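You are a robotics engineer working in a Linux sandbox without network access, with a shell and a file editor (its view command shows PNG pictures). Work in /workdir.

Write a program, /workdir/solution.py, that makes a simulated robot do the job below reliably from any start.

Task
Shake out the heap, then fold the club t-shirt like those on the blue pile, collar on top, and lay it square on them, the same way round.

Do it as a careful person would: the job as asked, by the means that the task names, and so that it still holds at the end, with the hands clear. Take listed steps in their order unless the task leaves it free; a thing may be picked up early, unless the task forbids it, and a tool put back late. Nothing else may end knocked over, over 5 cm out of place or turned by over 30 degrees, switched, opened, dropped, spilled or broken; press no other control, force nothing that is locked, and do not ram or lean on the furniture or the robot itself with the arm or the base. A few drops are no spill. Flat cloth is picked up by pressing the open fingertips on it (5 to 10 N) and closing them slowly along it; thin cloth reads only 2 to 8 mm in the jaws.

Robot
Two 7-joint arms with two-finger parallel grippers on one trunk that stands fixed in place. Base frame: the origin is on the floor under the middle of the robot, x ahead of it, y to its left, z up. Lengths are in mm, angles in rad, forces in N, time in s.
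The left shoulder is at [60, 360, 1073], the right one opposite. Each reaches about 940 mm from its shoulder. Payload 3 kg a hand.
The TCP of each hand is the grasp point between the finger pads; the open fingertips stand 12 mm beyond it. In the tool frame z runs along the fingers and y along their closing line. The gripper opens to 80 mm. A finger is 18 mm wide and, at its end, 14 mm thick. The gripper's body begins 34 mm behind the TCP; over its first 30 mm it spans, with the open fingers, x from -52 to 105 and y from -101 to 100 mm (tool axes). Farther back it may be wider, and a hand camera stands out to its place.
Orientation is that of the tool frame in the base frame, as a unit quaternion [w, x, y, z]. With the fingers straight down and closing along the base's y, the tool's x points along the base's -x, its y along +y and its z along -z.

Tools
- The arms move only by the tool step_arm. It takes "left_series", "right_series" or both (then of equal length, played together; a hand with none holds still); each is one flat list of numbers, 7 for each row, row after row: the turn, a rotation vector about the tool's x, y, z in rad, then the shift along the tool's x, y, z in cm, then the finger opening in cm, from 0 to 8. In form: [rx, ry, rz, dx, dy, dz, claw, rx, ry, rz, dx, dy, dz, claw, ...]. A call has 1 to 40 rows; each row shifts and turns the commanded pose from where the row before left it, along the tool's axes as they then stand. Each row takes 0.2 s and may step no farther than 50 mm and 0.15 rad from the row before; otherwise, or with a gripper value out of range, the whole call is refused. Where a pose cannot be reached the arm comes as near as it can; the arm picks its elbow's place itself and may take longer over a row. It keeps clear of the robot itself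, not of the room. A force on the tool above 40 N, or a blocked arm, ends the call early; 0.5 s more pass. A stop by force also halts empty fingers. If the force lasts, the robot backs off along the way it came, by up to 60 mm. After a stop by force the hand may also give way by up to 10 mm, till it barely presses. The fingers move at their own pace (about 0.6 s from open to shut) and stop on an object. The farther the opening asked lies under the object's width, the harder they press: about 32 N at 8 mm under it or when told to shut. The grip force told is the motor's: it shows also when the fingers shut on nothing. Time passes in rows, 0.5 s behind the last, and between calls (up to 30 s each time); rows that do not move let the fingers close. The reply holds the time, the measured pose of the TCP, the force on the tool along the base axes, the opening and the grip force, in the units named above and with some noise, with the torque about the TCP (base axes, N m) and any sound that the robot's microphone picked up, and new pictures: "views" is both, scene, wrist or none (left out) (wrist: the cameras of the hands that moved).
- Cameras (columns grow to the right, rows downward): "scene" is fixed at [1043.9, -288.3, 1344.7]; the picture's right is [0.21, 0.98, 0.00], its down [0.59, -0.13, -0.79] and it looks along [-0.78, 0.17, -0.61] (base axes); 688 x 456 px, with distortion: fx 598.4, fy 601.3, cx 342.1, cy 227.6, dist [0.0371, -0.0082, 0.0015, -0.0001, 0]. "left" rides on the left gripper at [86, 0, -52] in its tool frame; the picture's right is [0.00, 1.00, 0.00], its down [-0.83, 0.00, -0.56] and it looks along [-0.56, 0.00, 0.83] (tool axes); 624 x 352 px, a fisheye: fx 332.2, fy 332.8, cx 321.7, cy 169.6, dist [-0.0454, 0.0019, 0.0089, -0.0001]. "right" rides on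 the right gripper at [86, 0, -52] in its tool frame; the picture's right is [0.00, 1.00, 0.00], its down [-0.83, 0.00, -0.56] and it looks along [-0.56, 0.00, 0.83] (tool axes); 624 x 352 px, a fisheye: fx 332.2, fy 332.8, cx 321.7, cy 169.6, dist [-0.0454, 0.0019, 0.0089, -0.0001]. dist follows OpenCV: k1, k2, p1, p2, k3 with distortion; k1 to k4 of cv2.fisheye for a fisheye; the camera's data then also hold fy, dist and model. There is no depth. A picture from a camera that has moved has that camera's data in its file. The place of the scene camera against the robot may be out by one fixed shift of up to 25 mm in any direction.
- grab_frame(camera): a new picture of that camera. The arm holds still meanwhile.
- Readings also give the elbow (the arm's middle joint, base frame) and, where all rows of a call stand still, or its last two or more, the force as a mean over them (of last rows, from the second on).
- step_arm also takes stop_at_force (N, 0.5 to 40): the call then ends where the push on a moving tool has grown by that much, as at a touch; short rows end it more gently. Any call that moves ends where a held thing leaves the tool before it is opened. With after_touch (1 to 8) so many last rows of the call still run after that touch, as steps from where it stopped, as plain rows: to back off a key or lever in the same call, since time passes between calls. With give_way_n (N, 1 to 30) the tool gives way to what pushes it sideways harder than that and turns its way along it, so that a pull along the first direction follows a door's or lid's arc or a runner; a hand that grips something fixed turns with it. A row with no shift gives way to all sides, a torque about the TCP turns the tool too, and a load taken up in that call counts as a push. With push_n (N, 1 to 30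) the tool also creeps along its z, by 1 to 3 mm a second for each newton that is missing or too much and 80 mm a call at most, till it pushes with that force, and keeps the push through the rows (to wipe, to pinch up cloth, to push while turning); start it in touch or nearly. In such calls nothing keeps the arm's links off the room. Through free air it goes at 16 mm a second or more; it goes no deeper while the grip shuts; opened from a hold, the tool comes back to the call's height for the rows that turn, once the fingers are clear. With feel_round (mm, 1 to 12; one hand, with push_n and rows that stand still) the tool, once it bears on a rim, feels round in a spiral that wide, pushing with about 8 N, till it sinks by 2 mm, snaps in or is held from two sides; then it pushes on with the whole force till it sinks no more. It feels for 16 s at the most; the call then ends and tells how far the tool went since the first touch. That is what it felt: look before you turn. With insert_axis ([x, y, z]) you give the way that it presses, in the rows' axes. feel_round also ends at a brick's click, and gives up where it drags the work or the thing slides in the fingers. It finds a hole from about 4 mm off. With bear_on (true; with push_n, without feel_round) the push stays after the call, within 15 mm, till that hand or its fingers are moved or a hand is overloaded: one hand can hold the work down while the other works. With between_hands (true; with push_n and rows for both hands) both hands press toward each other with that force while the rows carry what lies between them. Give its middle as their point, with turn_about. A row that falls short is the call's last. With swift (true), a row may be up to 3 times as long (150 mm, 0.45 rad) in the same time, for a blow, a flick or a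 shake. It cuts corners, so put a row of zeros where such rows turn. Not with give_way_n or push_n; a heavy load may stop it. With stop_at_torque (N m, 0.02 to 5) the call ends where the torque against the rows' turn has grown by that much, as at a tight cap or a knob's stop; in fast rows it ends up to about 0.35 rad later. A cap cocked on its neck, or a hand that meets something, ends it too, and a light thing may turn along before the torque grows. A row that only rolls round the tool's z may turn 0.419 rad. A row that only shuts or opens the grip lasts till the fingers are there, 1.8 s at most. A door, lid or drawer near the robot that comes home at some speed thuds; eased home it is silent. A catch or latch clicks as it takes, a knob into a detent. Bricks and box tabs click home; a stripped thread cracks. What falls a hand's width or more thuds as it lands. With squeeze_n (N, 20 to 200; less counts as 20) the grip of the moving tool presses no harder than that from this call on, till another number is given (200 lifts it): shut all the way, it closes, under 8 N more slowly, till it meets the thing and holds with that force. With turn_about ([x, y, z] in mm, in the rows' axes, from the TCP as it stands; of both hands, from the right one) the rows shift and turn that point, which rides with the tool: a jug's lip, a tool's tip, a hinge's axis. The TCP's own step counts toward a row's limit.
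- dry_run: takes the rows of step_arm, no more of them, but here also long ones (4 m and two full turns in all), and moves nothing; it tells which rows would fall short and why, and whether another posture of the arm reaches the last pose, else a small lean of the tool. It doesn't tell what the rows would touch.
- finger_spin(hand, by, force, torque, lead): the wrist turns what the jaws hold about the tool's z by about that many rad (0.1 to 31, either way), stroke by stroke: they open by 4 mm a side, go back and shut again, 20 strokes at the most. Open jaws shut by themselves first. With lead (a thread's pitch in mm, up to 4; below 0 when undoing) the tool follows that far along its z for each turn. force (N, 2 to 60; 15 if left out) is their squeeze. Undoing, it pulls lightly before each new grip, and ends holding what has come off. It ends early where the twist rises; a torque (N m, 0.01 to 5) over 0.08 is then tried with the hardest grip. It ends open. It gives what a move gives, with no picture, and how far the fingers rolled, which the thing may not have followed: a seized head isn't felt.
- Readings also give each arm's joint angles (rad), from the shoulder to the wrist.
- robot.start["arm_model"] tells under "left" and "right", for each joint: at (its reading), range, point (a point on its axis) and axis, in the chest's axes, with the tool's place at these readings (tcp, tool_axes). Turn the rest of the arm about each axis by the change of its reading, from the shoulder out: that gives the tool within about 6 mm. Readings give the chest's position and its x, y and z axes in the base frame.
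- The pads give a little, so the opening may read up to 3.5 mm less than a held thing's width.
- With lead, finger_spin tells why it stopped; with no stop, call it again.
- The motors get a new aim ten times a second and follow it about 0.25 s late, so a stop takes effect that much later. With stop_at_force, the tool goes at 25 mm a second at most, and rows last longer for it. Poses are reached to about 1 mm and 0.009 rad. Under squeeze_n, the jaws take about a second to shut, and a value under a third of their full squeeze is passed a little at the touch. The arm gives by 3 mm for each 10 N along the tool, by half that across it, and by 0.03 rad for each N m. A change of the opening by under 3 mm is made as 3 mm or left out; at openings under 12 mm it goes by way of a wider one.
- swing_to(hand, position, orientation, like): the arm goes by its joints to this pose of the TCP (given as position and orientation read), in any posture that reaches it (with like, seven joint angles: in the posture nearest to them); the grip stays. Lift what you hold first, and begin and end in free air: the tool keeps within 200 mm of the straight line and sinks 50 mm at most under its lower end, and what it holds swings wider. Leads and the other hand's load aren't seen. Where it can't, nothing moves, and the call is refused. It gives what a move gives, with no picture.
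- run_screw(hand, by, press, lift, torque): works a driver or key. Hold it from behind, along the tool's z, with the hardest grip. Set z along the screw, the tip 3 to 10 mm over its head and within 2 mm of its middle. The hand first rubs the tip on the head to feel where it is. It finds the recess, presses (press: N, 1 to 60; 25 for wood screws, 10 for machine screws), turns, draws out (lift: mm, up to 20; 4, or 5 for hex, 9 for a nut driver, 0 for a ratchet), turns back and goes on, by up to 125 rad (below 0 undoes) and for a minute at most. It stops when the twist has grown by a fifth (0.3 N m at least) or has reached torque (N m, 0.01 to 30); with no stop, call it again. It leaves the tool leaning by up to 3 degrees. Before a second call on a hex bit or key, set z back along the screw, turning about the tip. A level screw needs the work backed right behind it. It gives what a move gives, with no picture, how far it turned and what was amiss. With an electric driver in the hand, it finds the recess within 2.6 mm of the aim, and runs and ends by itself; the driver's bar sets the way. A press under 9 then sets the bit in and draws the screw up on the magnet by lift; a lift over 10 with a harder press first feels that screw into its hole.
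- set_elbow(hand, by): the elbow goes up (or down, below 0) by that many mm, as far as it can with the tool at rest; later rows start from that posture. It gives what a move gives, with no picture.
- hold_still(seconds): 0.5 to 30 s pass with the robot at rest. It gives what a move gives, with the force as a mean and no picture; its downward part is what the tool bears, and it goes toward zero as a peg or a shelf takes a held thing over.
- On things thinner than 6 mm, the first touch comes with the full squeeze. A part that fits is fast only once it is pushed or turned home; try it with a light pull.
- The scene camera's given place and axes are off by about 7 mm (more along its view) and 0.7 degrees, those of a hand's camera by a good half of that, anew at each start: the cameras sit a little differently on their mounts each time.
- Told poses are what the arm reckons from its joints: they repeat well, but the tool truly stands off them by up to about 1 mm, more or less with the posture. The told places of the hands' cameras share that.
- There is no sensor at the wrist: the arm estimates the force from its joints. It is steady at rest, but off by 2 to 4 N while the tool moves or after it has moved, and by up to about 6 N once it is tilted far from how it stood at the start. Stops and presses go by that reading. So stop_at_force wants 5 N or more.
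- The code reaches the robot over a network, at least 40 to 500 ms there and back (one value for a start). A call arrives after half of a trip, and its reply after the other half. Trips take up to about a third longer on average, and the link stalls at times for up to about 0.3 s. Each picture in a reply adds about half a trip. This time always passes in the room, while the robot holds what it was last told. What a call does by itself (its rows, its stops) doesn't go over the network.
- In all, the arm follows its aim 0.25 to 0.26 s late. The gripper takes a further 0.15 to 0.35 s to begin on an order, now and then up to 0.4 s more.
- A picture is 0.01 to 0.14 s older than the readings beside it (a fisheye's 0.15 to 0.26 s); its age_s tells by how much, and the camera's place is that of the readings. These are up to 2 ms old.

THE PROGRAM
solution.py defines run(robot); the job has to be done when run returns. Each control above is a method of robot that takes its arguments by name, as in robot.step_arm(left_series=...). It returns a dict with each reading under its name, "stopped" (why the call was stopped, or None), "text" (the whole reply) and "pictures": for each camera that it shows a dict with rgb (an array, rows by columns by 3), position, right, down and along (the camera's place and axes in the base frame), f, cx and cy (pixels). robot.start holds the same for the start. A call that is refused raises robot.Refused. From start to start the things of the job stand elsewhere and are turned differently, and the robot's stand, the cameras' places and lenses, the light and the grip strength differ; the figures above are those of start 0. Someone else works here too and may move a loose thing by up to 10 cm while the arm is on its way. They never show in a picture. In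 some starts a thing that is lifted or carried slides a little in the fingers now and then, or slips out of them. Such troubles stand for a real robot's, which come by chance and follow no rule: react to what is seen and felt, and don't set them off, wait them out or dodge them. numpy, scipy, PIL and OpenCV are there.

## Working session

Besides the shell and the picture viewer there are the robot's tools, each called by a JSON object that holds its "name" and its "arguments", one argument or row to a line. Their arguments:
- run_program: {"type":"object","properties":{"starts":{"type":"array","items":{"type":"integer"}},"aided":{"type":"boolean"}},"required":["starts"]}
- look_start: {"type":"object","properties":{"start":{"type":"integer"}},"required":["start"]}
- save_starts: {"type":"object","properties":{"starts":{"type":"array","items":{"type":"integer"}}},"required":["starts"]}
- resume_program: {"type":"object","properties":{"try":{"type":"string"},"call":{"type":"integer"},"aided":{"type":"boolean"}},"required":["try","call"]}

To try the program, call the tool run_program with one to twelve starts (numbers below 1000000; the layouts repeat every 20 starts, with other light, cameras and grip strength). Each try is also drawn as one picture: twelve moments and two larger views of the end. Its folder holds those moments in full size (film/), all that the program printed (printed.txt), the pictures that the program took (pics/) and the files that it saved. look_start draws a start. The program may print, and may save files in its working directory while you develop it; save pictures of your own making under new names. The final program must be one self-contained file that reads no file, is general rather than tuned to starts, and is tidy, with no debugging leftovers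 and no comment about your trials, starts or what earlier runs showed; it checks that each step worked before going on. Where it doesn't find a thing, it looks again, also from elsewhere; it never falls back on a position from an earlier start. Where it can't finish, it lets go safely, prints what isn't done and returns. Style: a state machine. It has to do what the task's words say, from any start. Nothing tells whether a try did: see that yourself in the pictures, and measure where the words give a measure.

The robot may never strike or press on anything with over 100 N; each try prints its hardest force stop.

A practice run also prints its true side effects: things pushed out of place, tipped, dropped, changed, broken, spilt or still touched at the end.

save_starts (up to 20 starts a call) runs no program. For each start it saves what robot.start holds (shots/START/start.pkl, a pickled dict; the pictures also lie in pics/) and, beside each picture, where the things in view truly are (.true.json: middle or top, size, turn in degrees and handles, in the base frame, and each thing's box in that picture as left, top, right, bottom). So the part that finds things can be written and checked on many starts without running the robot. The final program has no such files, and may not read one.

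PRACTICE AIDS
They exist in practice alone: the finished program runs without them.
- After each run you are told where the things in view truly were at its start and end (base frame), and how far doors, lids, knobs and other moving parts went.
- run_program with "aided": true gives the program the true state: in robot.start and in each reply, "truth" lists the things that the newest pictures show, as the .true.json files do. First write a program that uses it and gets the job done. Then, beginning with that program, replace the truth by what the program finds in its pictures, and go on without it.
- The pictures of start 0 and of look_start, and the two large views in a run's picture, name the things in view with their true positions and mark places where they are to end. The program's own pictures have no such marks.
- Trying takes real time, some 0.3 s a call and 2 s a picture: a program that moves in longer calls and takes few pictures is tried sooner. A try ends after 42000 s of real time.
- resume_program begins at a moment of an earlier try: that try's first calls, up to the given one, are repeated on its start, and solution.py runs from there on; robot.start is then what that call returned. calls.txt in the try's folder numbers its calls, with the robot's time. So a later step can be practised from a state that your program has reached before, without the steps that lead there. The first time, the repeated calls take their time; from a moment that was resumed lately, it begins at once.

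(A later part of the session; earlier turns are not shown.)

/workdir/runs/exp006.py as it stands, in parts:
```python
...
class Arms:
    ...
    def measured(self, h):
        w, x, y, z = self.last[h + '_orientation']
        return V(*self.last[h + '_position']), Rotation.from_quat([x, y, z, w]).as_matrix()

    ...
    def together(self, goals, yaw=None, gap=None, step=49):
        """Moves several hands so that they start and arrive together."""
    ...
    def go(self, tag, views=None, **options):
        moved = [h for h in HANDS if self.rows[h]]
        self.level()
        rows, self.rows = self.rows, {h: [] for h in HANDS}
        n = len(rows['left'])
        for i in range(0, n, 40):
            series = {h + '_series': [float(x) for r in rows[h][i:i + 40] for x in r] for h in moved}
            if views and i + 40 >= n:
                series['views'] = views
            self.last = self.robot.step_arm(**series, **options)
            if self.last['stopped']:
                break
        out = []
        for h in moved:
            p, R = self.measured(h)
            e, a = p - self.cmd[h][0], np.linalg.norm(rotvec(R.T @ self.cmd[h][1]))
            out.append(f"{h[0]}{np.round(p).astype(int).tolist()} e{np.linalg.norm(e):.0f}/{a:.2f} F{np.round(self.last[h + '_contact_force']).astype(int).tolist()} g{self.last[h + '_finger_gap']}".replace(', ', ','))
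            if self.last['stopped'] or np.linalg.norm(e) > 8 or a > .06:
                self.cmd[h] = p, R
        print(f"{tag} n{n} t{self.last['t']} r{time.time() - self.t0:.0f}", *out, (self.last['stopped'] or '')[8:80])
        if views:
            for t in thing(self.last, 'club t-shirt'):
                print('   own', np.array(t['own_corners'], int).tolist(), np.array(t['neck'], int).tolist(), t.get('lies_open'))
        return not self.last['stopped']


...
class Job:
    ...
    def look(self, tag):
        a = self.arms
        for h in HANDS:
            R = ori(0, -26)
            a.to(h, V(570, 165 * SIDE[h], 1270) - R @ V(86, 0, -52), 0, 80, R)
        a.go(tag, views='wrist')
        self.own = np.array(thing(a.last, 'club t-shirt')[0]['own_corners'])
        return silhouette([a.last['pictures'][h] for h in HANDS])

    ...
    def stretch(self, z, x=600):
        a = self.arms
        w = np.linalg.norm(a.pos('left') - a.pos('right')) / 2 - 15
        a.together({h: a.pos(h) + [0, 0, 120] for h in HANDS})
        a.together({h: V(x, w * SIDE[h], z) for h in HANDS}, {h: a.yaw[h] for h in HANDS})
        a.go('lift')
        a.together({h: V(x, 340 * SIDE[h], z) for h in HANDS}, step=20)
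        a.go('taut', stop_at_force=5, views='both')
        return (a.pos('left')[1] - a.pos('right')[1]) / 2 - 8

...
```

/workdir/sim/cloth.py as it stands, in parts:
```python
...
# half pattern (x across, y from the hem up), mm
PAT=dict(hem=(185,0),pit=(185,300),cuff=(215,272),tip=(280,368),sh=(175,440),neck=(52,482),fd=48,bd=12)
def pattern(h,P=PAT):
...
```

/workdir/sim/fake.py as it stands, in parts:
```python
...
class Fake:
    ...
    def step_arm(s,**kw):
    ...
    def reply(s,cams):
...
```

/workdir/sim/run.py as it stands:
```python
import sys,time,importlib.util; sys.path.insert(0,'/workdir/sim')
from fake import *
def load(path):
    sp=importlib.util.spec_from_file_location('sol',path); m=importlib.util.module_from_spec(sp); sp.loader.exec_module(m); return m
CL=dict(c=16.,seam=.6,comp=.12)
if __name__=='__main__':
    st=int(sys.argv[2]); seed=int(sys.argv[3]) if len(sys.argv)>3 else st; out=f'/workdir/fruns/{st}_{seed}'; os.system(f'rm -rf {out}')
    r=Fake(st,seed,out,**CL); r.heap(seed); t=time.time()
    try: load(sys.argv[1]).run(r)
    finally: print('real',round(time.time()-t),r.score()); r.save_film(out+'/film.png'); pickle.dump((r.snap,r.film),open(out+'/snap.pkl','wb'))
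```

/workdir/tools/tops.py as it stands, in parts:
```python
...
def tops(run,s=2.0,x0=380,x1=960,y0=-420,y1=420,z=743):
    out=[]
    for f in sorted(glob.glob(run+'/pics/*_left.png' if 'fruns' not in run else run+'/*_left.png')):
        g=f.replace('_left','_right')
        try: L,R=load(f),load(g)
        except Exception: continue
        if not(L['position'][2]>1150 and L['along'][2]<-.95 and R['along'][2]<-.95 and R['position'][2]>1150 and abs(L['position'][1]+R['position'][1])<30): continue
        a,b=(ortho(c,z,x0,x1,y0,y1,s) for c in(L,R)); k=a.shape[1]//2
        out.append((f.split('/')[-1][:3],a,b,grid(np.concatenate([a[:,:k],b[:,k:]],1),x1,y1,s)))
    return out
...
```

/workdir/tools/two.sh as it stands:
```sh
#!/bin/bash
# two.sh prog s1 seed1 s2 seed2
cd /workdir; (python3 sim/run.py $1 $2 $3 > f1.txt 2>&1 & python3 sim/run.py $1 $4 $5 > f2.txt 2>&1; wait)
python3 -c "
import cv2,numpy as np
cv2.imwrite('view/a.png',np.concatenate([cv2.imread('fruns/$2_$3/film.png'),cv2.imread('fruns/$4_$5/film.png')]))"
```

```bash
cd /workdir; cat > core.py <<'E'
"""Shakes out a t-shirt, folds it like those on the pile and lays it on them.

The pile's board is slid aside to free the table. The shirt is hung from its lowest corners
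and laid out until it lies face down; both sides are folded in; the strip is lifted by its
shoulders and doubled onto the pile; the board is slid back. Lengths in mm, angles in degrees.
"""
import cv2
import numpy as np
from scipy.ndimage import map_coordinates
from scipy.optimize import least_squares
from scipy.spatial.transform import Rotation

HANDS = ('left', 'right')
SIDE = {'left': 1, 'right': -1}
SHOULDER = {h: np.array([60., 360. * SIDE[h], 1073.]) for h in HANDS}
DOWN = np.diag([-1., 1., -1.])          # fingers straight down, closing along y
CAMERA = np.array([86., 0., -52.])      # a hand's camera in its tool frame
CAMERA_TILT = 34
WRIST_REACH = 680

TABLE, BOARD_TOP, PILE_TOP = 740., 755., 796.
TABLE_NEAR, TABLE_RIGHT, TABLE_LEFT = 430., -520., 730.
BOARD_SIZE, FOLDED_SIZE = (300., 260.), (244., 215.)
FOLD = FOLDED_SIZE[1] / 2               # from the shirt's middle line to a side fold
HEM_FOLD = FOLD - 10                    # the hem end is folded narrower, to lie hidden
NEAR_FOLD_X = 465.

# Half of the shirt's outline: (from the hem towards the collar, from the middle line).
HEM, ARMPIT, CUFF, SLEEVE, SEAM, NECK, NAPE = (np.array(p, float) for p in (
    (0, 180), (282, 180), (248, 207), (350, 268), (422, 152), (465, 54), (447, 0)))
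OPEN_HALF = np.array([HEM, ARMPIT, CUFF, SLEEVE, SEAM, NECK, NAPE])
FOLDED_HALF = np.array([(0, HEM_FOLD), (232, FOLD), (442, FOLD), NECK, NAPE])

CELL = 2.
GX, GY = np.meshgrid(np.arange(300, 1100, CELL), np.arange(-620, 820, CELL), indexing='ij')
GRID = np.stack([GX, GY], -1)
ON_TABLE = (GX > TABLE_NEAR - 25) & (GY > TABLE_RIGHT) & (GY < TABLE_LEFT)


class Lost(Exception):
    """The cloth is not, or no longer, in a hand that should hold it."""


class Stuck(Exception):
    """The job cannot go on."""


# ---------------------------------------------------------------- geometry

def V(*values):
    return np.array(values, float)


def norm(v):
    return np.linalg.norm(v, axis=-1)


def unit(v):
    return np.asarray(v, float) / (norm(v) + 1e-9)


def at(p, z):
    return V(p[0], p[1], z)


def heading(v):
    return np.degrees(np.arctan2(v[1], v[0]))


def towards(angle):
    return V(np.cos(np.radians(angle)), np.sin(np.radians(angle)))


def wrap(angle, middle=0., period=360.):
    return (angle - middle + period / 2) % period - period / 2 + middle


def turn(axis, angle):
    return Rotation.from_rotvec(np.asarray(axis, float) * np.radians(angle)).as_matrix()


def rotvec(R):
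    return Rotation.from_matrix(R).as_rotvec()


def to_table(pose, points):
    """Points given in the frame of pose = (x, y, heading), as places on the table."""
    return pose[:2] + np.asarray(points, float) @ turn([0, 0, 1], pose[2])[:2, :2].T


def to_local(pose, points):
    return (np.asarray(points, float) - pose[:2]) @ turn([0, 0, 1], pose[2])[:2, :2]


def rectangle(size):
    return np.array([(1, 1), (-1, 1), (-1, -1), (1, -1)]) * V(*size) / 2


def outline(left, right):
    return np.vstack([left, right[::-1] * [1, -1]])


def tool(yaw, pitch=0.):
    """Fingers down, turned by yaw; with pitch above 0 they lean away from the camera's side."""
    return turn([0, 0, 1], yaw) @ turn([0, -1, 0], pitch) @ DOWN


def in_reach(hand, p, R):
    wrist = p - 207 * R[:, 2] - SHOULDER[hand]
    along = wrist @ R[:, 2]
    return np.hypot(along, norm(wrist - along * R[:, 2]) - 88) < WRIST_REACH


def lean(hand, p, yaw):
    """Fingers down, leaning away from the shoulder no more than the reach demands."""
    axis = np.cross(unit((p - SHOULDER[hand]) * [1, 1, 0]), [0, 0, 1])
    R, step = tool(yaw), turn(axis, 2)
    for _ in range(45):
        if in_reach(hand, p, R):
            break
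        R = step @ R
    return R


# ---------------------------------------------------------------- arms

class Arms:
    """Collects rows for both hands and plays them with step_arm."""

    def __init__(self, robot):
        self.robot, self.reply = robot, robot.start
        self.pose = {h: self.measured(h) for h in HANDS}
        self.yaw = {h: heading(-self.pose[h][1][:, 0]) for h in HANDS}
        self.gap = {h: 80. for h in HANDS}
        self.rows = {h: [] for h in HANDS}

    def measured(self, hand):
        w, x, y, z = self.reply[hand + '_orientation']
        return V(*self.reply[hand + '_position']), Rotation.from_quat([x, y, z, w]).as_matrix()

    def pos(self, hand):
        return self.pose[hand][0].copy()

    def holds(self, hand):
        return self.gap[hand] == 0 and self.reply[hand + '_finger_gap'] > 0.9

    def row(self, hand, p, R):
        p0, R0 = self.pose[hand]
        self.rows[hand].append([*rotvec(R0.T @ R), *(R0.T @ (p - p0) / 10), self.gap[hand] / 10])
        self.pose[hand] = p, R

    def wait(self, hand, rows):
        for _ in range(rows):
            self.row(hand, *self.pose[hand])

    def grip(self, hands, *gaps):
        self.level()
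        for h in hands:
            for self.gap[h] in gaps:
                self.wait(h, 1)

    def level(self):
        longest = max(len(rows) for rows in self.rows.values())
        for h in HANDS:
            if self.rows[h]:
                self.wait(h, longest - len(self.rows[h]))

    def line(self, hand, p, yaw, R):
        """Seven poses from the present one to p, leaning as needed, or ending in R."""
        (p0, R0), yaw0 = self.pose[hand], self.yaw[hand]
        shares = np.linspace(0, 1, 7)
        places = p0 + np.outer(shares, p - p0)
        leans = [lean(hand, q, yaw0 + s * (yaw - yaw0)) for q, s in zip(places, shares)]
        first = rotvec(R0 @ leans[0].T)
        last = np.zeros(3) if R is None else rotvec(R @ leans[-1].T)
        extra = Rotation.from_rotvec(first + np.outer(shares, last - first))
        return places, extra * Rotation.from_matrix(leans)

    def move(self, goals, yaws=None, tools=None, step=49., rows=1):
        """Straight moves of the hands in goals, which start and arrive together."""
        yaws, tools = {**self.yaw, **(yaws or {})}, tools or {}
        if len(goals) > 1:
            longest = max(len(self.rows[h]) for h in goals)
            for h in goals:
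                self.wait(h, longest - len(self.rows[h]))
        lines = {h: self.line(h, V(*p), yaws[h], tools.get(h)) for h, p in goals.items()}
        turns = {h: (Rs[:-1].inv() * Rs[1:]).as_rotvec() for h, (_, Rs) in lines.items()}
        costs = [np.maximum(norm(np.diff(lines[h][0], axis=0)) / step, norm(turns[h]) / 0.145)
                 for h in goals]
        total = np.r_[0, np.cumsum(np.max(costs, axis=0) + 1e-9)]
        rows = max(rows, int(np.ceil(total[-1] - 1e-6)))
        for s in np.interp(np.linspace(0, total[-1], rows + 1)[1:], total, np.arange(7)):
            k = min(int(s), 5)
            for h, (places, Rs) in lines.items():
                R = Rs[k] * Rotation.from_rotvec(turns[h][k] * (s - k))
                self.row(h, places[k] + (places[k + 1] - places[k]) * (s - k), R.as_matrix())
        self.yaw = yaws

    def to(self, hand, p, yaw=None, R=None, **options):
        self.move({hand: p}, {} if yaw is None else {hand: yaw}, {hand: R}, **options)

    def play(self, views=None, **options):
        """Sends the collected rows; tells whether they all ran."""
        self.level()
        rows = {h: r for h, r in self.rows.items() if r}
        self.rows = {h: [] for h in HANDS}
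        count = max(map(len, rows.values()), default=0)
        for i in range(0, count, 40):
            series = {h + '_series': np.ravel(r[i:i + 40]).tolist() for h, r in rows.items()}
            if views and i + 40 >= count:
                series['views'] = views
            self.reply = self.robot.step_arm(**series, **options)
            if self.reply['stopped']:
                break
        for h in rows:
            p, R = self.measured(h)
            astray = norm(p - self.pose[h][0]) > 10 or norm(rotvec(R.T @ self.pose[h][1])) > 0.07
            if astray or self.reply['stopped']:
                self.pose[h] = p, R
                self.yaw[h] = wrap(heading(R[:, 1]) - 90, self.yaw[h] if astray is False else -60)
        return not self.reply['stopped']


# ---------------------------------------------------------------- vision

def project(camera, points):
    """Pixel coordinates of points in a hand's fisheye picture."""
    d = points - V(*camera['position'])
    x, y, z = (d @ V(*camera[axis]) for axis in ('right', 'down', 'along'))
    r = np.hypot(x, y) + 1e-9
    angle = np.arctan2(r, z)
    scale = angle * np.polyval([*camera['dist'][3::-1], 1], angle ** 2) / r
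    u, v = camera['f'] * x * scale + camera['cx'], camera['fy'] * y * scale + camera['cy']
    return (np.where(angle < 1.25, c, -1e4).astype(np.float32) for c in (u, v))


class PlanView:
    """What the hand cameras show on a level plane at height z, as masks over GRID."""

    def __init__(self, cameras, z):
        views, votes = 0, 0
        for camera in cameras:
            u, v = project(camera, np.dstack([GX, GY, np.full_like(GX, z)]))
            rows, columns = camera['rgb'].shape[:2]
            aside = np.abs(u - camera['cx'])
            fingers = (v > 228) & (aside > 80) & (aside < 160 + 0.9 * (v - 228))
            seen = (u > 1) & (u < columns - 2) & (v > 1) & (v < rows - 2) & ~fingers & ON_TABLE
            picture = cv2.GaussianBlur(camera['rgb'], (0, 0), 0.7)
            r, g, b = cv2.split(cv2.remap(picture, u, v, cv2.INTER_LINEAR).astype(np.float32))
            blueness = (b - r) / (b + r + 12)
            blueness -= np.percentile(blueness[seen], 35) if seen.any() else 0
            votes = votes + seen * np.array([blueness > 0.40, blueness > 0.17, blueness < -0.06])
            views = views + seen
        self.seen = views > 0
        self.blue, self.covered = (votes[:2] == views) & self.seen
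        self.yellow = votes[2] > 0


def blobs(mask):
    """The connected parts of a mask with their holes filled, the largest first."""
    mask = cv2.morphologyEx(mask.astype(np.uint8), cv2.MORPH_OPEN, np.ones((3, 3)))
    contours = cv2.findContours(mask, cv2.RETR_EXTERNAL, cv2.CHAIN_APPROX_NONE)[0]
    contours = sorted(contours, key=cv2.contourArea, reverse=True)[:4]
    return [cv2.drawContours(np.zeros_like(mask), [c], 0, 1, -1) > 0 for c in contours]


def paint(polygon):
    cells = (polygon - GRID[0, 0])[:, ::-1] / CELL
    return cv2.fillPoly(np.zeros(GX.shape, np.uint8), [np.int32(np.round(cells))], 1) > 0


def area(mask):
    return mask.sum() * CELL ** 2


def overlap(a, b):
    return (a & b).sum() / max(1, (a | b).sum())


def along_edges(polygon, spacing=6.):
    return np.vstack([np.linspace(p, q, int(norm(q - p) / spacing) + 1, endpoint=False)
                      for p, q in zip(polygon, np.roll(polygon, -1, 0))])


def edge_distance(mask):
    """A function giving the distance of table places from the mask's edge, below 0 inside."""
    outside, inside = (cv2.distanceTransform(m.astype(np.uint8), cv2.DIST_L2, 5) for m in (~mask, mask))
    field = cv2.GaussianBlur(CELL * (outside - inside), (0, 0), 1).astype(float)
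    return lambda p: map_coordinates(field, ((p - GRID[0, 0]) / CELL).T, order=1, mode='nearest')


def fit_outline(polygon, mask, headings):
    """The pose (x, y, heading) in which the polygon best matches the mask."""
    coarse, half, shrink = 4 * CELL, 48, 4
    small = cv2.resize(mask.astype(np.float32), None, fx=1 / shrink, fy=1 / shrink, interpolation=cv2.INTER_AREA)
    small, middle, best = np.pad(small, half), polygon.mean(0), (-np.inf, None)
    for angle in headings:
        corners = to_table(V(0, 0, angle), polygon - middle)
        inside = np.zeros((2 * half + 1,) * 2, np.float32)
        cv2.fillPoly(inside, [np.int32(np.round(corners[:, ::-1] / coarse + half))], 1)
        weights = 2 * inside - cv2.dilate(inside, np.ones((11, 11)))
        _, score, _, (column, row) = cv2.minMaxLoc(cv2.matchTemplate(small, weights, cv2.TM_CCORR))
        if score > best[0]:
            place = GRID[0, 0] + coarse * V(row, column) + (coarse - CELL) / 2
            best = score, V(*to_table(V(*place, angle), -middle), angle)
    distance, points = edge_distance(mask), along_edges(polygon)
    return least_squares(lambda pose: distance(to_table(pose, points)), best[1], loss='cauchy', f_scale=5.,
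                         x_scale=[1, 1, 0.3], max_nfev=30).x


def corner(mask, direction, near=None):
    """The mask's outermost point in a direction, and the way from it into the cloth."""
    points = GRID[mask]
    around = points
    if near is not None:
        distance = norm(points - near)
        around = points[distance < distance.min() + 60]
    depth = around @ unit(direction)
    tip = around[depth > depth.max() - 3].mean(0)
    return tip, unit(points[norm(points - tip) < 45].mean(0) - tip)


class Shirt:
    """The shirt as it lies: its mask, and the outline that fits it best."""

    def __init__(self, mask, view):
        self.mask, self.points = mask, GRID[mask]
        core = cv2.erode(mask.astype(np.uint8), np.ones((9, 9))) > 0
        self.face_up = area(core & view.yellow) > 250
        self.print_place = GRID[core & view.yellow].mean(0) if self.face_up else None

    def match(self, left, right, headings):
        polygon = outline(left, right)
        pose = fit_outline(polygon, self.mask, headings)
        score = overlap(paint(to_table(pose, polygon)), self.mask)
        if self.face_up and norm(to_local(pose, self.print_place) - (305, 0)) > 75:
            score -= 0.15
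        return score, pose

    def misfit(self, pose, points):
        return np.abs(edge_distance(self.mask)(to_table(pose, points))).max()


# ---------------------------------------------------------------- sliding the pile

PUSHES = (90, -90, 0)       # ways of a push in the board's frame: to its left, its right, ahead


def slid(pose, way, length, swing):
    """The board's pose after a push along an arc that turns it by swing."""
    chord = length * np.sinc(swing / 360)
    course = np.radians(pose[2] + way + swing / 2)
    return np.array([pose[0] + chord * np.cos(course), pose[1] + chord * np.sin(course), pose[2] + swing])


def next_push(pose, goal, slack, least_y):
    """The first of at most two pushes that bring the board nearest to the goal, or None."""
    way, length, bend = (a.ravel() for a in np.meshgrid(PUSHES, np.arange(0, 451, 18.), np.linspace(-1, 1, 9)))
    swing = np.degrees(length * bend / 230)
    effort = 0.5 * (length > 0) + length / 600 + np.abs(swing) / 100

    def miss(poses):
        errors = (np.abs(poses[k] - goal[k]) / slack[k] for k in range(3))
        return sum(np.maximum(e - 0.4, 0) ** 2 + 0.3 * e for e in errors)

    if (np.abs(pose - goal) < slack).all():
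        return None
    first = slid(pose, way, length, swing)
    second = slid(first[:, :, None], way, length, swing)
    allowed = (length > 0) & (first[0] > 540) & (first[0] < 720) & (first[1] > least_y) & (first[1] < 545)
    cost = np.where(allowed, effort + 0.02 * np.sqrt(miss(first)) + (effort + miss(second)).min(1), np.inf)
    k = np.argmin(cost)
    return (way[k], length[k], swing[k]) if cost[k] < miss(pose) + 1 else None


# ---------------------------------------------------------------- the job

class Job:
    """Each state is a method that does one step, checks it and returns the next state."""

    def __init__(self, robot):
        self.robot, self.arms = robot, Arms(robot)
        self.home = self.board = self.pile = None
        self.shirt = self.shirt_pose = None
        self.lifts = self.lays = self.tucks = self.placings = 0
        self.placed = False

    # ---- looking

    def aim(self, hand, target, height=525.):
        a = self.arms
        radial = unit(target - SHOULDER[hand][:2])
        yaw = 0.6 * heading(radial)
        for back in range(60, 400, 15):
            R = tool(yaw, np.degrees(np.arctan2(back, height)) - CAMERA_TILT)
            p = at(target - back * towards(yaw), TABLE + height) - R @ CAMERA
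            if in_reach(hand, p, R):
                break
        a.gap[hand] = 80.
        return p, yaw, R

    def look(self, targets, height=525.):
        a = self.arms
        poses = {h: self.aim(h, V(*target), height) for h, target in targets.items()}
        a.move(*({h: pose[k] for h, pose in poses.items()} for k in range(3)))
        for h in targets:
            a.wait(h, 1)
        if not a.play(views='wrist'):
            raise Lost('a hand was stopped on its way up')
        return [a.reply['pictures'][h] for h in targets]

    def rest(self, hand):
        self.arms.to(hand, (450, 420 * SIDE[hand], 1130), 0)

    def see_pile(self):
        """Finds the board and the pile on it, looking from several places if need be."""
        guess = V(640, 150) if self.board is None else self.board[:2]
        for shift in ((0, 0), (0, 0), (0, 150), (0, -120), (80, 0), (0, 300)):
            target = np.clip(guess + shift, (520, -40), (800, 560))
            cameras = self.look({'left': target}, 500.)
            view = PlanView(cameras, BOARD_TOP)
            board = fit_outline(rectangle(BOARD_SIZE), view.covered, range(-90, 90, 10))
            face = paint(to_table(board, rectangle(BOARD_SIZE)))
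            fits = np.abs(edge_distance(view.covered & view.seen)(
                to_table(board, along_edges(rectangle(BOARD_SIZE))))) < 7
            if fits.mean() < 0.55:
                continue
            guess = board[:2]
            if norm(guess - target) > 110:
                continue
            plane = paint(to_table(board, rectangle(V(*FOLDED_SIZE) - 30))) & view.yellow
            if self.board is not None:
                board[2] = wrap(board[2], self.board[2], 180)
            elif plane.any() and to_local(board, GRID[plane].mean(0))[0] > 0:
                board[2] = wrap(board[2] + 180)
            self.board, self.pile_cameras = board, cameras
            return
        raise Stuck('the pile was not found')

    def see_shirt(self):
        """Finds the shirt on the table, looking from several places if need be."""
        self.shirt = None
        for shift in ((0, 0), (110, -120), (-60, 160)):
            targets = {'left': V(640, 70) + shift, 'right': V(640, -260) + shift}
            view = PlanView(self.look(targets), TABLE + 5)
            board = paint(to_table(self.board, rectangle(V(*BOARD_SIZE) + 16)))
            shadow = paint(to_table(self.board + (0, 50, 0), rectangle(V(*BOARD_SIZE) + 16)))
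            parts = blobs(cv2.morphologyEx((view.blue & ~board & ~shadow).astype(np.uint8),
                                           cv2.MORPH_CLOSE, np.ones((3, 3))))
            if parts and area(parts[0]) > 6000:
                self.shirt = Shirt(parts[0], view)
                return self.shirt
        return None

    # ---- sliding the pile

    def push(self, way, length, swing):
        a = self.arms
        depth = BOARD_SIZE[0 if way == 0 else 1] / 2
        offset = -np.clip(16000 * np.radians(swing) / length, -65, 65)
        tilt = -35 if self.placed else -26

        def finger(share, back, z=BOARD_TOP + 2, **options):
            pose = slid(self.board, way, length * share, swing * share) + (0, 0, way)
            yaw = wrap(pose[2] - 180, -60) if way != -90 else wrap(pose[2] - 180, 90)
            a.to('left', at(to_table(pose, (-depth - 5 - back, offset)), z), yaw, tool(yaw, tilt), **options)

        a.gap['left'] = 80.
        finger(0, 25, TABLE + 170)
        finger(0, 25)
        for share in np.linspace(0, 1, int(length / 33) + 2):
            finger(share, 9)
        finger(1, 30)
        finger(1, 30, TABLE + 190)
        end = slid(self.board, way, length, swing)
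        if a.play():
            self.board = end
        else:
            a.to('left', a.pos('left') + (0, 0, 170), R=a.pose['left'][1])

    def slide_pile(self, goal, slack, least_y):
        for _ in range(6):
            push = next_push(self.board, V(*goal), V(*slack), least_y)
            if push is None:
                break
            self.push(*push)
            self.see_pile()
        return np.abs(self.board - goal)

    # ---- handling cloth

    def pinch(self, spots, swing=0., floor=TABLE, opening=44., yaws=None):
        """Pinches up the cloth at {hand: (tip, way into the cloth)}. The hands are turned so
        that they can later turn by swing."""
        a, poses = self.arms, {}
        yaws = dict(yaws or {})
        for h, (tip, inward) in spots.items():
            p = at(tip + 20 * inward, floor + 12)
            radial = heading(p - SHOULDER[h])
            if not in_reach(h, p - 12 * at(towards(radial), 0), DOWN):
                yaws[h] = radial
            yaws.setdefault(h, wrap(heading(inward), radial - 25 - swing / 2, 180))
            R = lean(h, p, yaws[h])
            poses[h] = at(p, floor - 12 * R[2, 2] + 9 * abs(R[2, 0])), R
            a.gap[h] = opening
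        tools = {h: R for h, (p, R) in poses.items()}
        for rise, rows in ((70, 1), (12, 1), (0, 2)):
            a.move({h: p + (0, 0, rise) for h, (p, R) in poses.items()}, yaws, tools, rows=rows)
        a.grip(spots, opening / 2, 0.)
        a.move({h: p + (0, 0, 22) for h, (p, R) in poses.items()}, tools=tools)
        self.carry(spots)

    def carry(self, hands, **options):
        """Plays the rows and makes sure that the cloth is still held."""
        ran = self.arms.play(**options)
        if not all(self.arms.holds(h) for h in hands):
            raise Lost('the cloth is not in the fingers')
        if not ran and 'stop_at_force' not in options:
            raise Lost('a hand was stopped')

    def shake(self, hands):
        a = self.arms
        for h in hands:
            p, R = a.pose[h]
            for swing in (-1, -1.3, -0.3, 0.6, 0, -1, -1.3, -0.6, 0):
                a.row(h, p + V(70 * swing, 0, -25 * abs(swing)), R)
        self.carry(hands, swift=True)

    def let_go(self, hands, gap=40.):
        a = self.arms
        a.grip(hands, gap)
        a.move({h: a.pos(h) + (0, 0, 95) for h in hands}, tools={h: a.pose[h][1] for h in hands})

    def hang_and_trail(self, length):
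        """The right hand lifts what it holds, shakes it and trails it out to the right."""
        a = self.arms
        a.to('right', a.pos('right') + (0, 0, 140))
        a.to('right', (630, 80, TABLE + length + 70), 40)
        self.carry(['right'])
        self.shake(['right'])
        a.to('right', (610, length - 270, TABLE + length - 30), step=35)
        a.to('right', (610, -270, TABLE + 75), 0, step=42)
        a.to('right', (610, -340, TABLE + 35), step=35)
        self.let_go(['right'])

    def lift_pair(self, spots, span, middle, height, lead=0.):
        """Pinches two corners and holds them up across the robot's front, span apart."""
        a = self.arms
        line = spots['left'][0] - spots['right'][0]
        swing = wrap(heading(V(-lead, span)) - heading(line))
        self.pinch(spots, swing)
        self.swing_pair(V(620, middle, TABLE + height), swing, min(span, norm(a.pos('left') - a.pos('right'))))

    def swing_pair(self, goal, swing, span):
        """Carries both hands to either side of goal, turning them together by swing."""
        a = self.arms
        a.move({h: a.pos(h) + (0, 0, 90) for h in HANDS})
        start, line, yaws = (a.pos('left') + a.pos('right')) / 2, a.pos('left') - a.pos('right'), dict(a.yaw)
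        for share in np.linspace(0, 1, 2 + int(abs(swing) / 35))[1:]:
            half = at(towards(heading(line) + share * swing), 0) * (norm(line) + share * (span - norm(line))) / 2
            centre = start + share * (goal - start)
            a.move({h: centre + SIDE[h] * half for h in HANDS}, {h: yaws[h] + share * swing for h in HANDS})
        self.carry(HANDS)

    def tauten(self, most):
        """Draws the hands apart until the cloth pulls or they are most apart."""
        a = self.arms
        line = a.pos('left') - a.pos('right')
        if norm(line) < most - 10:
            a.move({h: a.pos(h) + SIDE[h] * unit(line) * (most - norm(line)) / 2 for h in HANDS}, step=15)
            self.carry(HANDS, stop_at_force=5)
            if a.reply['stopped']:
                a.move({h: a.pos(h) - SIDE[h] * unit(line) * 8 for h in HANDS})
                self.carry(HANDS)

    def fold_over(self, ends, step=30.):
        """Carries the held edge over in an arch to {hand: place}, and lets go."""
        a = self.arms
        starts = {h: a.pos(h) for h in ends}
        for share, rise in ((0.12, 0.17), (0.4, 0.40), (0.62, 0.40), (0.85, 0.2), (1, 0)):
            a.move({h: at(starts[h][:2] + share * (end - starts[h][:2]),
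                          TABLE + max(32, 14 + rise * norm(end - starts[h][:2]))) for h, end in ends.items()},
                   step=step)
        self.carry(ends)
        self.let_go(list(ends), 30.)

    def lay_out(self, ys, flaps, depth):
        """Trails the hanging shirt onto the table towards the robot. flaps tells for each hand
        how much cloth, up to the near fold, is then turned over."""
        a = self.arms
        least = min(flaps.values())
        self.shake(HANDS)
        a.move({h: (905 - 0.5 * (flaps[h] - least), ys[h], TABLE + depth + flaps[h] - least) for h in HANDS}, step=35)
        a.move({h: (NEAR_FOLD_X + 45 - flaps[h] + least, ys[h], TABLE + 95) for h in HANDS}, step=38)
        a.move({h: (NEAR_FOLD_X - flaps[h] + 8, ys[h], TABLE + 32) for h in HANDS}, step=30)
        if least > 0:
            self.fold_over({h: V(NEAR_FOLD_X + flaps[h] - 8, ys[h]) for h in HANDS})
        else:
            a.move({h: a.pos(h) - (0, 14 * SIDE[h], 0) for h in HANDS})
            self.let_go(HANDS)

    # ---- states

    def find_pile(self):
        self.rest('right')
        self.see_pile()
        self.home = self.board.copy()
        return self.clear_table

    def clear_table(self):
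        if self.slide_pile((610, 525, 0), (35, 25, 22), 0)[1] > 60:
            raise Stuck('the pile could not be slid aside')
        return self.shake_out

    def shake_out(self):
        """Takes the heap by its top, shakes it and trails it out."""
        a = self.arms
        self.lifts += 1
        if self.lifts > 9:
            raise Stuck('the shirt could not be shaken out')
        shirt = self.see_shirt()
        if shirt is None:
            raise Stuck('the shirt was not found')
        middle = shirt.points[np.argmin(norm(shirt.points - shirt.points.mean(0)))]
        self.rest('left')
        for height in (92, 55, 14):
            a.gap['right'] = 50.
            a.to('right', at(middle, TABLE + height + 75), 0)
            a.to('right', at(middle, TABLE + height))
            a.grip(['right'], 0.)
            a.to('right', at(middle, TABLE + height + 40))
            a.play()
            if a.holds('right'):
                self.hang_and_trail(430)
                return self.hang_from_tip
        return self.shake_out

    def hang_from_tip(self):
        """Hangs the shirt from the corner that hung lowest, and trails it out again."""
        self.lifts += 1
        shirt = self.shirt if self.fresh else self.see_shirt()
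        if shirt is None or self.lifts > 9:
            return self.shake_out
        self.rest('left')
        self.pinch({'right': corner(shirt.mask, V(0, 1))})
        self.hang_and_trail(560)
        return self.stretch_ends

    def stretch_ends(self):
        """Stretches the shirt between its two ends, a hem corner and the opposite sleeve."""
        shirt = self.see_shirt()
        if shirt is None:
            return self.shake_out
        spots = {h: corner(shirt.mask, V(0, SIDE[h])) for h in HANDS}
        if norm(spots['left'][0] - spots['right'][0]) < 380:
            self.fresh = True
            return self.hang_from_tip
        self.lift_pair(spots, 560, -30, 440)
        self.tauten(550)
        self.lay_out({h: self.arms.pos(h)[1] for h in HANDS}, dict(left=0, right=0), 370)
        return self.spread

    def spread(self):
        """Lays the shirt out by two neighbouring corners until it lies flat and face down."""
        shirt = self.see_shirt()
        self.lays += 1
        if shirt is None:
            return self.shake_out
        if self.lays > 16:
            raise Stuck('the shirt could not be laid flat')
        score, pose, far = self.identify(shirt)
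        if far and not shirt.face_up and self.lies_ready(shirt, pose, far):
            self.shirt_pose, self.far = pose, far
            return self.fold_far_side
        if score > 0.74:
            self.lay_by_side(shirt, pose, far)
            return self.spread
        spots = self.neighbours(shirt)
        if spots is None:
            self.fresh = True
            return self.hang_from_tip
        self.lift_pair(spots, 400, -40, 560)
        self.tauten(350)
        self.lay_out({h: self.arms.pos(h)[1] for h in HANDS}, dict(left=60, right=60), 450)
        return self.spread

    def identify(self, shirt):
        """How well and in which pose the outline fits; and, if the shirt lies crosswise with
        its near side folded in, which side (1 or -1) is the open one."""
        fits = [(*shirt.match(OPEN_HALF, OPEN_HALF, range(start, start + 90, 10)), 0) for start in (-45, 45, 135, 225)]
        fits += [(*shirt.match(OPEN_HALF, FOLDED_HALF, range(-120, -59, 10)), 1),
                 (*shirt.match(FOLDED_HALF, OPEN_HALF, range(60, 121, 10)), -1)]
        return max(fits, key=lambda fit: fit[0])

    def lies_ready(self, shirt, pose, far):
        side = np.linspace((15, HEM[1]), (230, HEM[1]), 8)
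        hem = np.linspace((0, HEM[1] - 15), (0, -HEM_FOLD + 35), 8)
        top = np.array([SEAM, (442, FOLD), NECK, NECK * (1, -1), (449, 15 - FOLD)])
        fold = np.linspace((200, -FOLD), (415, -FOLD), 8)
        tail = np.linspace((40, -HEM_FOLD), (200, -FOLD), 6)
        self.errors = [shirt.misfit(pose, part * (1, far)) for part in (side, hem, top, fold, tail)]
        return all(np.array(self.errors) < (14, 20, 15, 13, 20))

    def side_corners(self, shirt, pose, side):
        return [corner(shirt.mask, to_table(pose, way) - pose[:2], to_table(pose, place * (1, side)))
                for place, way in ((HEM, (-1, side)), (SLEEVE, (0.9, side)))]

    def lay_by_side(self, shirt, pose, far):
        """Lifts the shirt by a hem corner and the sleeve above it, lays it crosswise and
        folds the held side in."""
        options = []
        for side in [far] if far else (1, -1):
            pair = self.side_corners(shirt, pose, side)
            for hem_hand, spots in (('left', dict(zip(HANDS, pair))), ('right', dict(zip(HANDS, pair[::-1])))):
                swing = abs(wrap(heading(spots['left'][0] - spots['right'][0]) - 90))
                stretch = max(norm(spots[h][0] - SHOULDER[h][:2]) for h in HANDS)
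                flips = side == SIDE[hem_hand]
                cost = max(swing - 85, 0) + max(stretch - 830, 0) + 25 * (flips != shirt.face_up)
                options.append((cost - 0.1 * (pair[0][0][0] + pair[1][0][0]) / 2, hem_hand, spots))
        _, hem_hand, spots = min(options, key=lambda option: option[0])
        held = {h: np.abs(to_local(pose, tip + 20 * inward)) for h, (tip, inward) in spots.items()}
        flaps = {h: max(30, held[h][1] - (HEM_FOLD if h == hem_hand else FOLD)) for h in HANDS}
        span = abs(held['left'][0] - held['right'][0])
        left_y = 125 if hem_hand == 'left' else 50
        lead = flaps['left'] - flaps['right']
        self.lift_pair(spots, np.hypot(span, lead), left_y - span / 2, 600, lead)
        self.lay_out(dict(left=left_y, right=left_y - span), flaps, 410)

    def neighbours(self, shirt):
        """Two corners that lie about a side's length apart, as far from the robot as may be."""
        hull = cv2.convexHull(shirt.points.astype(np.float32))
        polygon = cv2.approxPolyDP(hull, 14, True)[:, 0].astype(float)
        middle, best = shirt.points.mean(0), (np.inf, None)
        tips = []
        for before, p, after in zip(np.roll(polygon, 1, 0), polygon, np.roll(polygon, -1, 0)):
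            tips.append((corner(shirt.mask, unit(p - before) + unit(p - after), p), unit(p - before) @ unit(p - after)))
        for (left, sharp_left) in tips:
            for (right, sharp_right) in tips:
                line = left[0] - right[0]
                if line[1] <= 0 or not 240 < norm(line) < 430:
                    continue
                beyond = (shirt.points - left[0]) @ towards(heading(line) - 90)
                cost = (min(beyond.max(), -beyond.min()) + 0.5 * abs(norm(line) - 350)
                        - 0.5 * (left[0][0] + right[0][0]) - 40 * (sharp_left + sharp_right))
                if cost < best[0]:
                    best = cost, dict(left=left, right=right)
        return best[1] if area(shirt.mask) > 40000 else None

    def fold_far_side(self):
        pose, far = self.shirt_pose, self.far
        pair = self.side_corners(self.shirt, pose, far)
        spots = dict(zip(HANDS, pair if far == 1 else pair[::-1]))
        self.pinch(spots)
        ends = {}
        for h in HANDS:
            u, v = to_local(pose, self.arms.pos(h)[:2])
            line = np.interp(u, (0, 232), (HEM_FOLD, FOLD))
            ends[h] = to_table(pose, (u, far * (2 * line - abs(v) + 8)))
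        self.fold_over(ends)
        self.tucks = 0
        return self.check_strip

    def check_strip(self):
        shirt = self.see_shirt()
        if shirt is None:
            return self.shake_out
        score, pose = shirt.match(FOLDED_HALF, FOLDED_HALF, self.shirt_pose[2] + V(-8, 0, 8))
        self.shirt_pose = pose
        local = to_local(pose, shirt.points)
        self.errors = [score, local[:, 1].min(), local[:, 1].max(), local[:, 0].min(), local[:, 0].max()]
        return self.bring_pile

    def bring_pile(self):
        self.rest('right')
        self.see_pile()
        self.slide_pile((600, 365, -30), (25, 15, 10), 350)
        return self.lay_on_pile

    def lay_on_pile(self):
        """Lifts the strip by its shoulders and doubles it onto the pile, hem first."""
        a = self.arms
        pile = fit_outline(rectangle(FOLDED_SIZE), PlanView(self.pile_cameras, PILE_TOP - 4).blue
                           & paint(to_table(self.board, rectangle(BOARD_SIZE))), [self.board[2]])
        self.pile = pile
        pose, half = self.shirt_pose, FOLD - 16
        inward = -towards(pose[2])
        spots = {h: corner(self.shirt.mask & (np.abs(to_local(pose, GRID)[..., 1] + SIDE[h] * half) < 5), -inward)[0]
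                 for h in HANDS}
        swing = wrap(pile[2] + 180 - pose[2])
        yaw = wrap(pose[2] + 90, -40 - swing / 2, 180)
        self.pinch({h: (spots[h], inward) for h in HANDS}, yaws=dict(left=yaw, right=yaw))
        grasp = np.mean([to_local(pose, a.pos(h)[:2])[0] for h in HANDS])
        self.swing_pair(at(to_table(pile, (40, -130)), PILE_TOP + grasp + 50), swing, 2 * half)

        def path(along, height, **options):
            a.move({h: at(to_table(pile, (along, SIDE[h] * half)), PILE_TOP + height) for h in HANDS}, **options)

        path(112, grasp + 40, step=20)
        for h in HANDS:
            a.wait(h, 4)
        path(112, grasp + 5, step=20)
        path(-125, 232, step=22)
        path(-20, 150, step=25)
        path(FOLDED_SIZE[0] / 2 - (NECK[0] - grasp), 36, step=25)
        self.carry(HANDS)
        self.let_go(HANDS, 30.)
        self.placed = True
        return self.check_result

    def check_result(self):
        self.rest('right')
        self.see_pile()
        return self.return_pile

    def return_pile(self):
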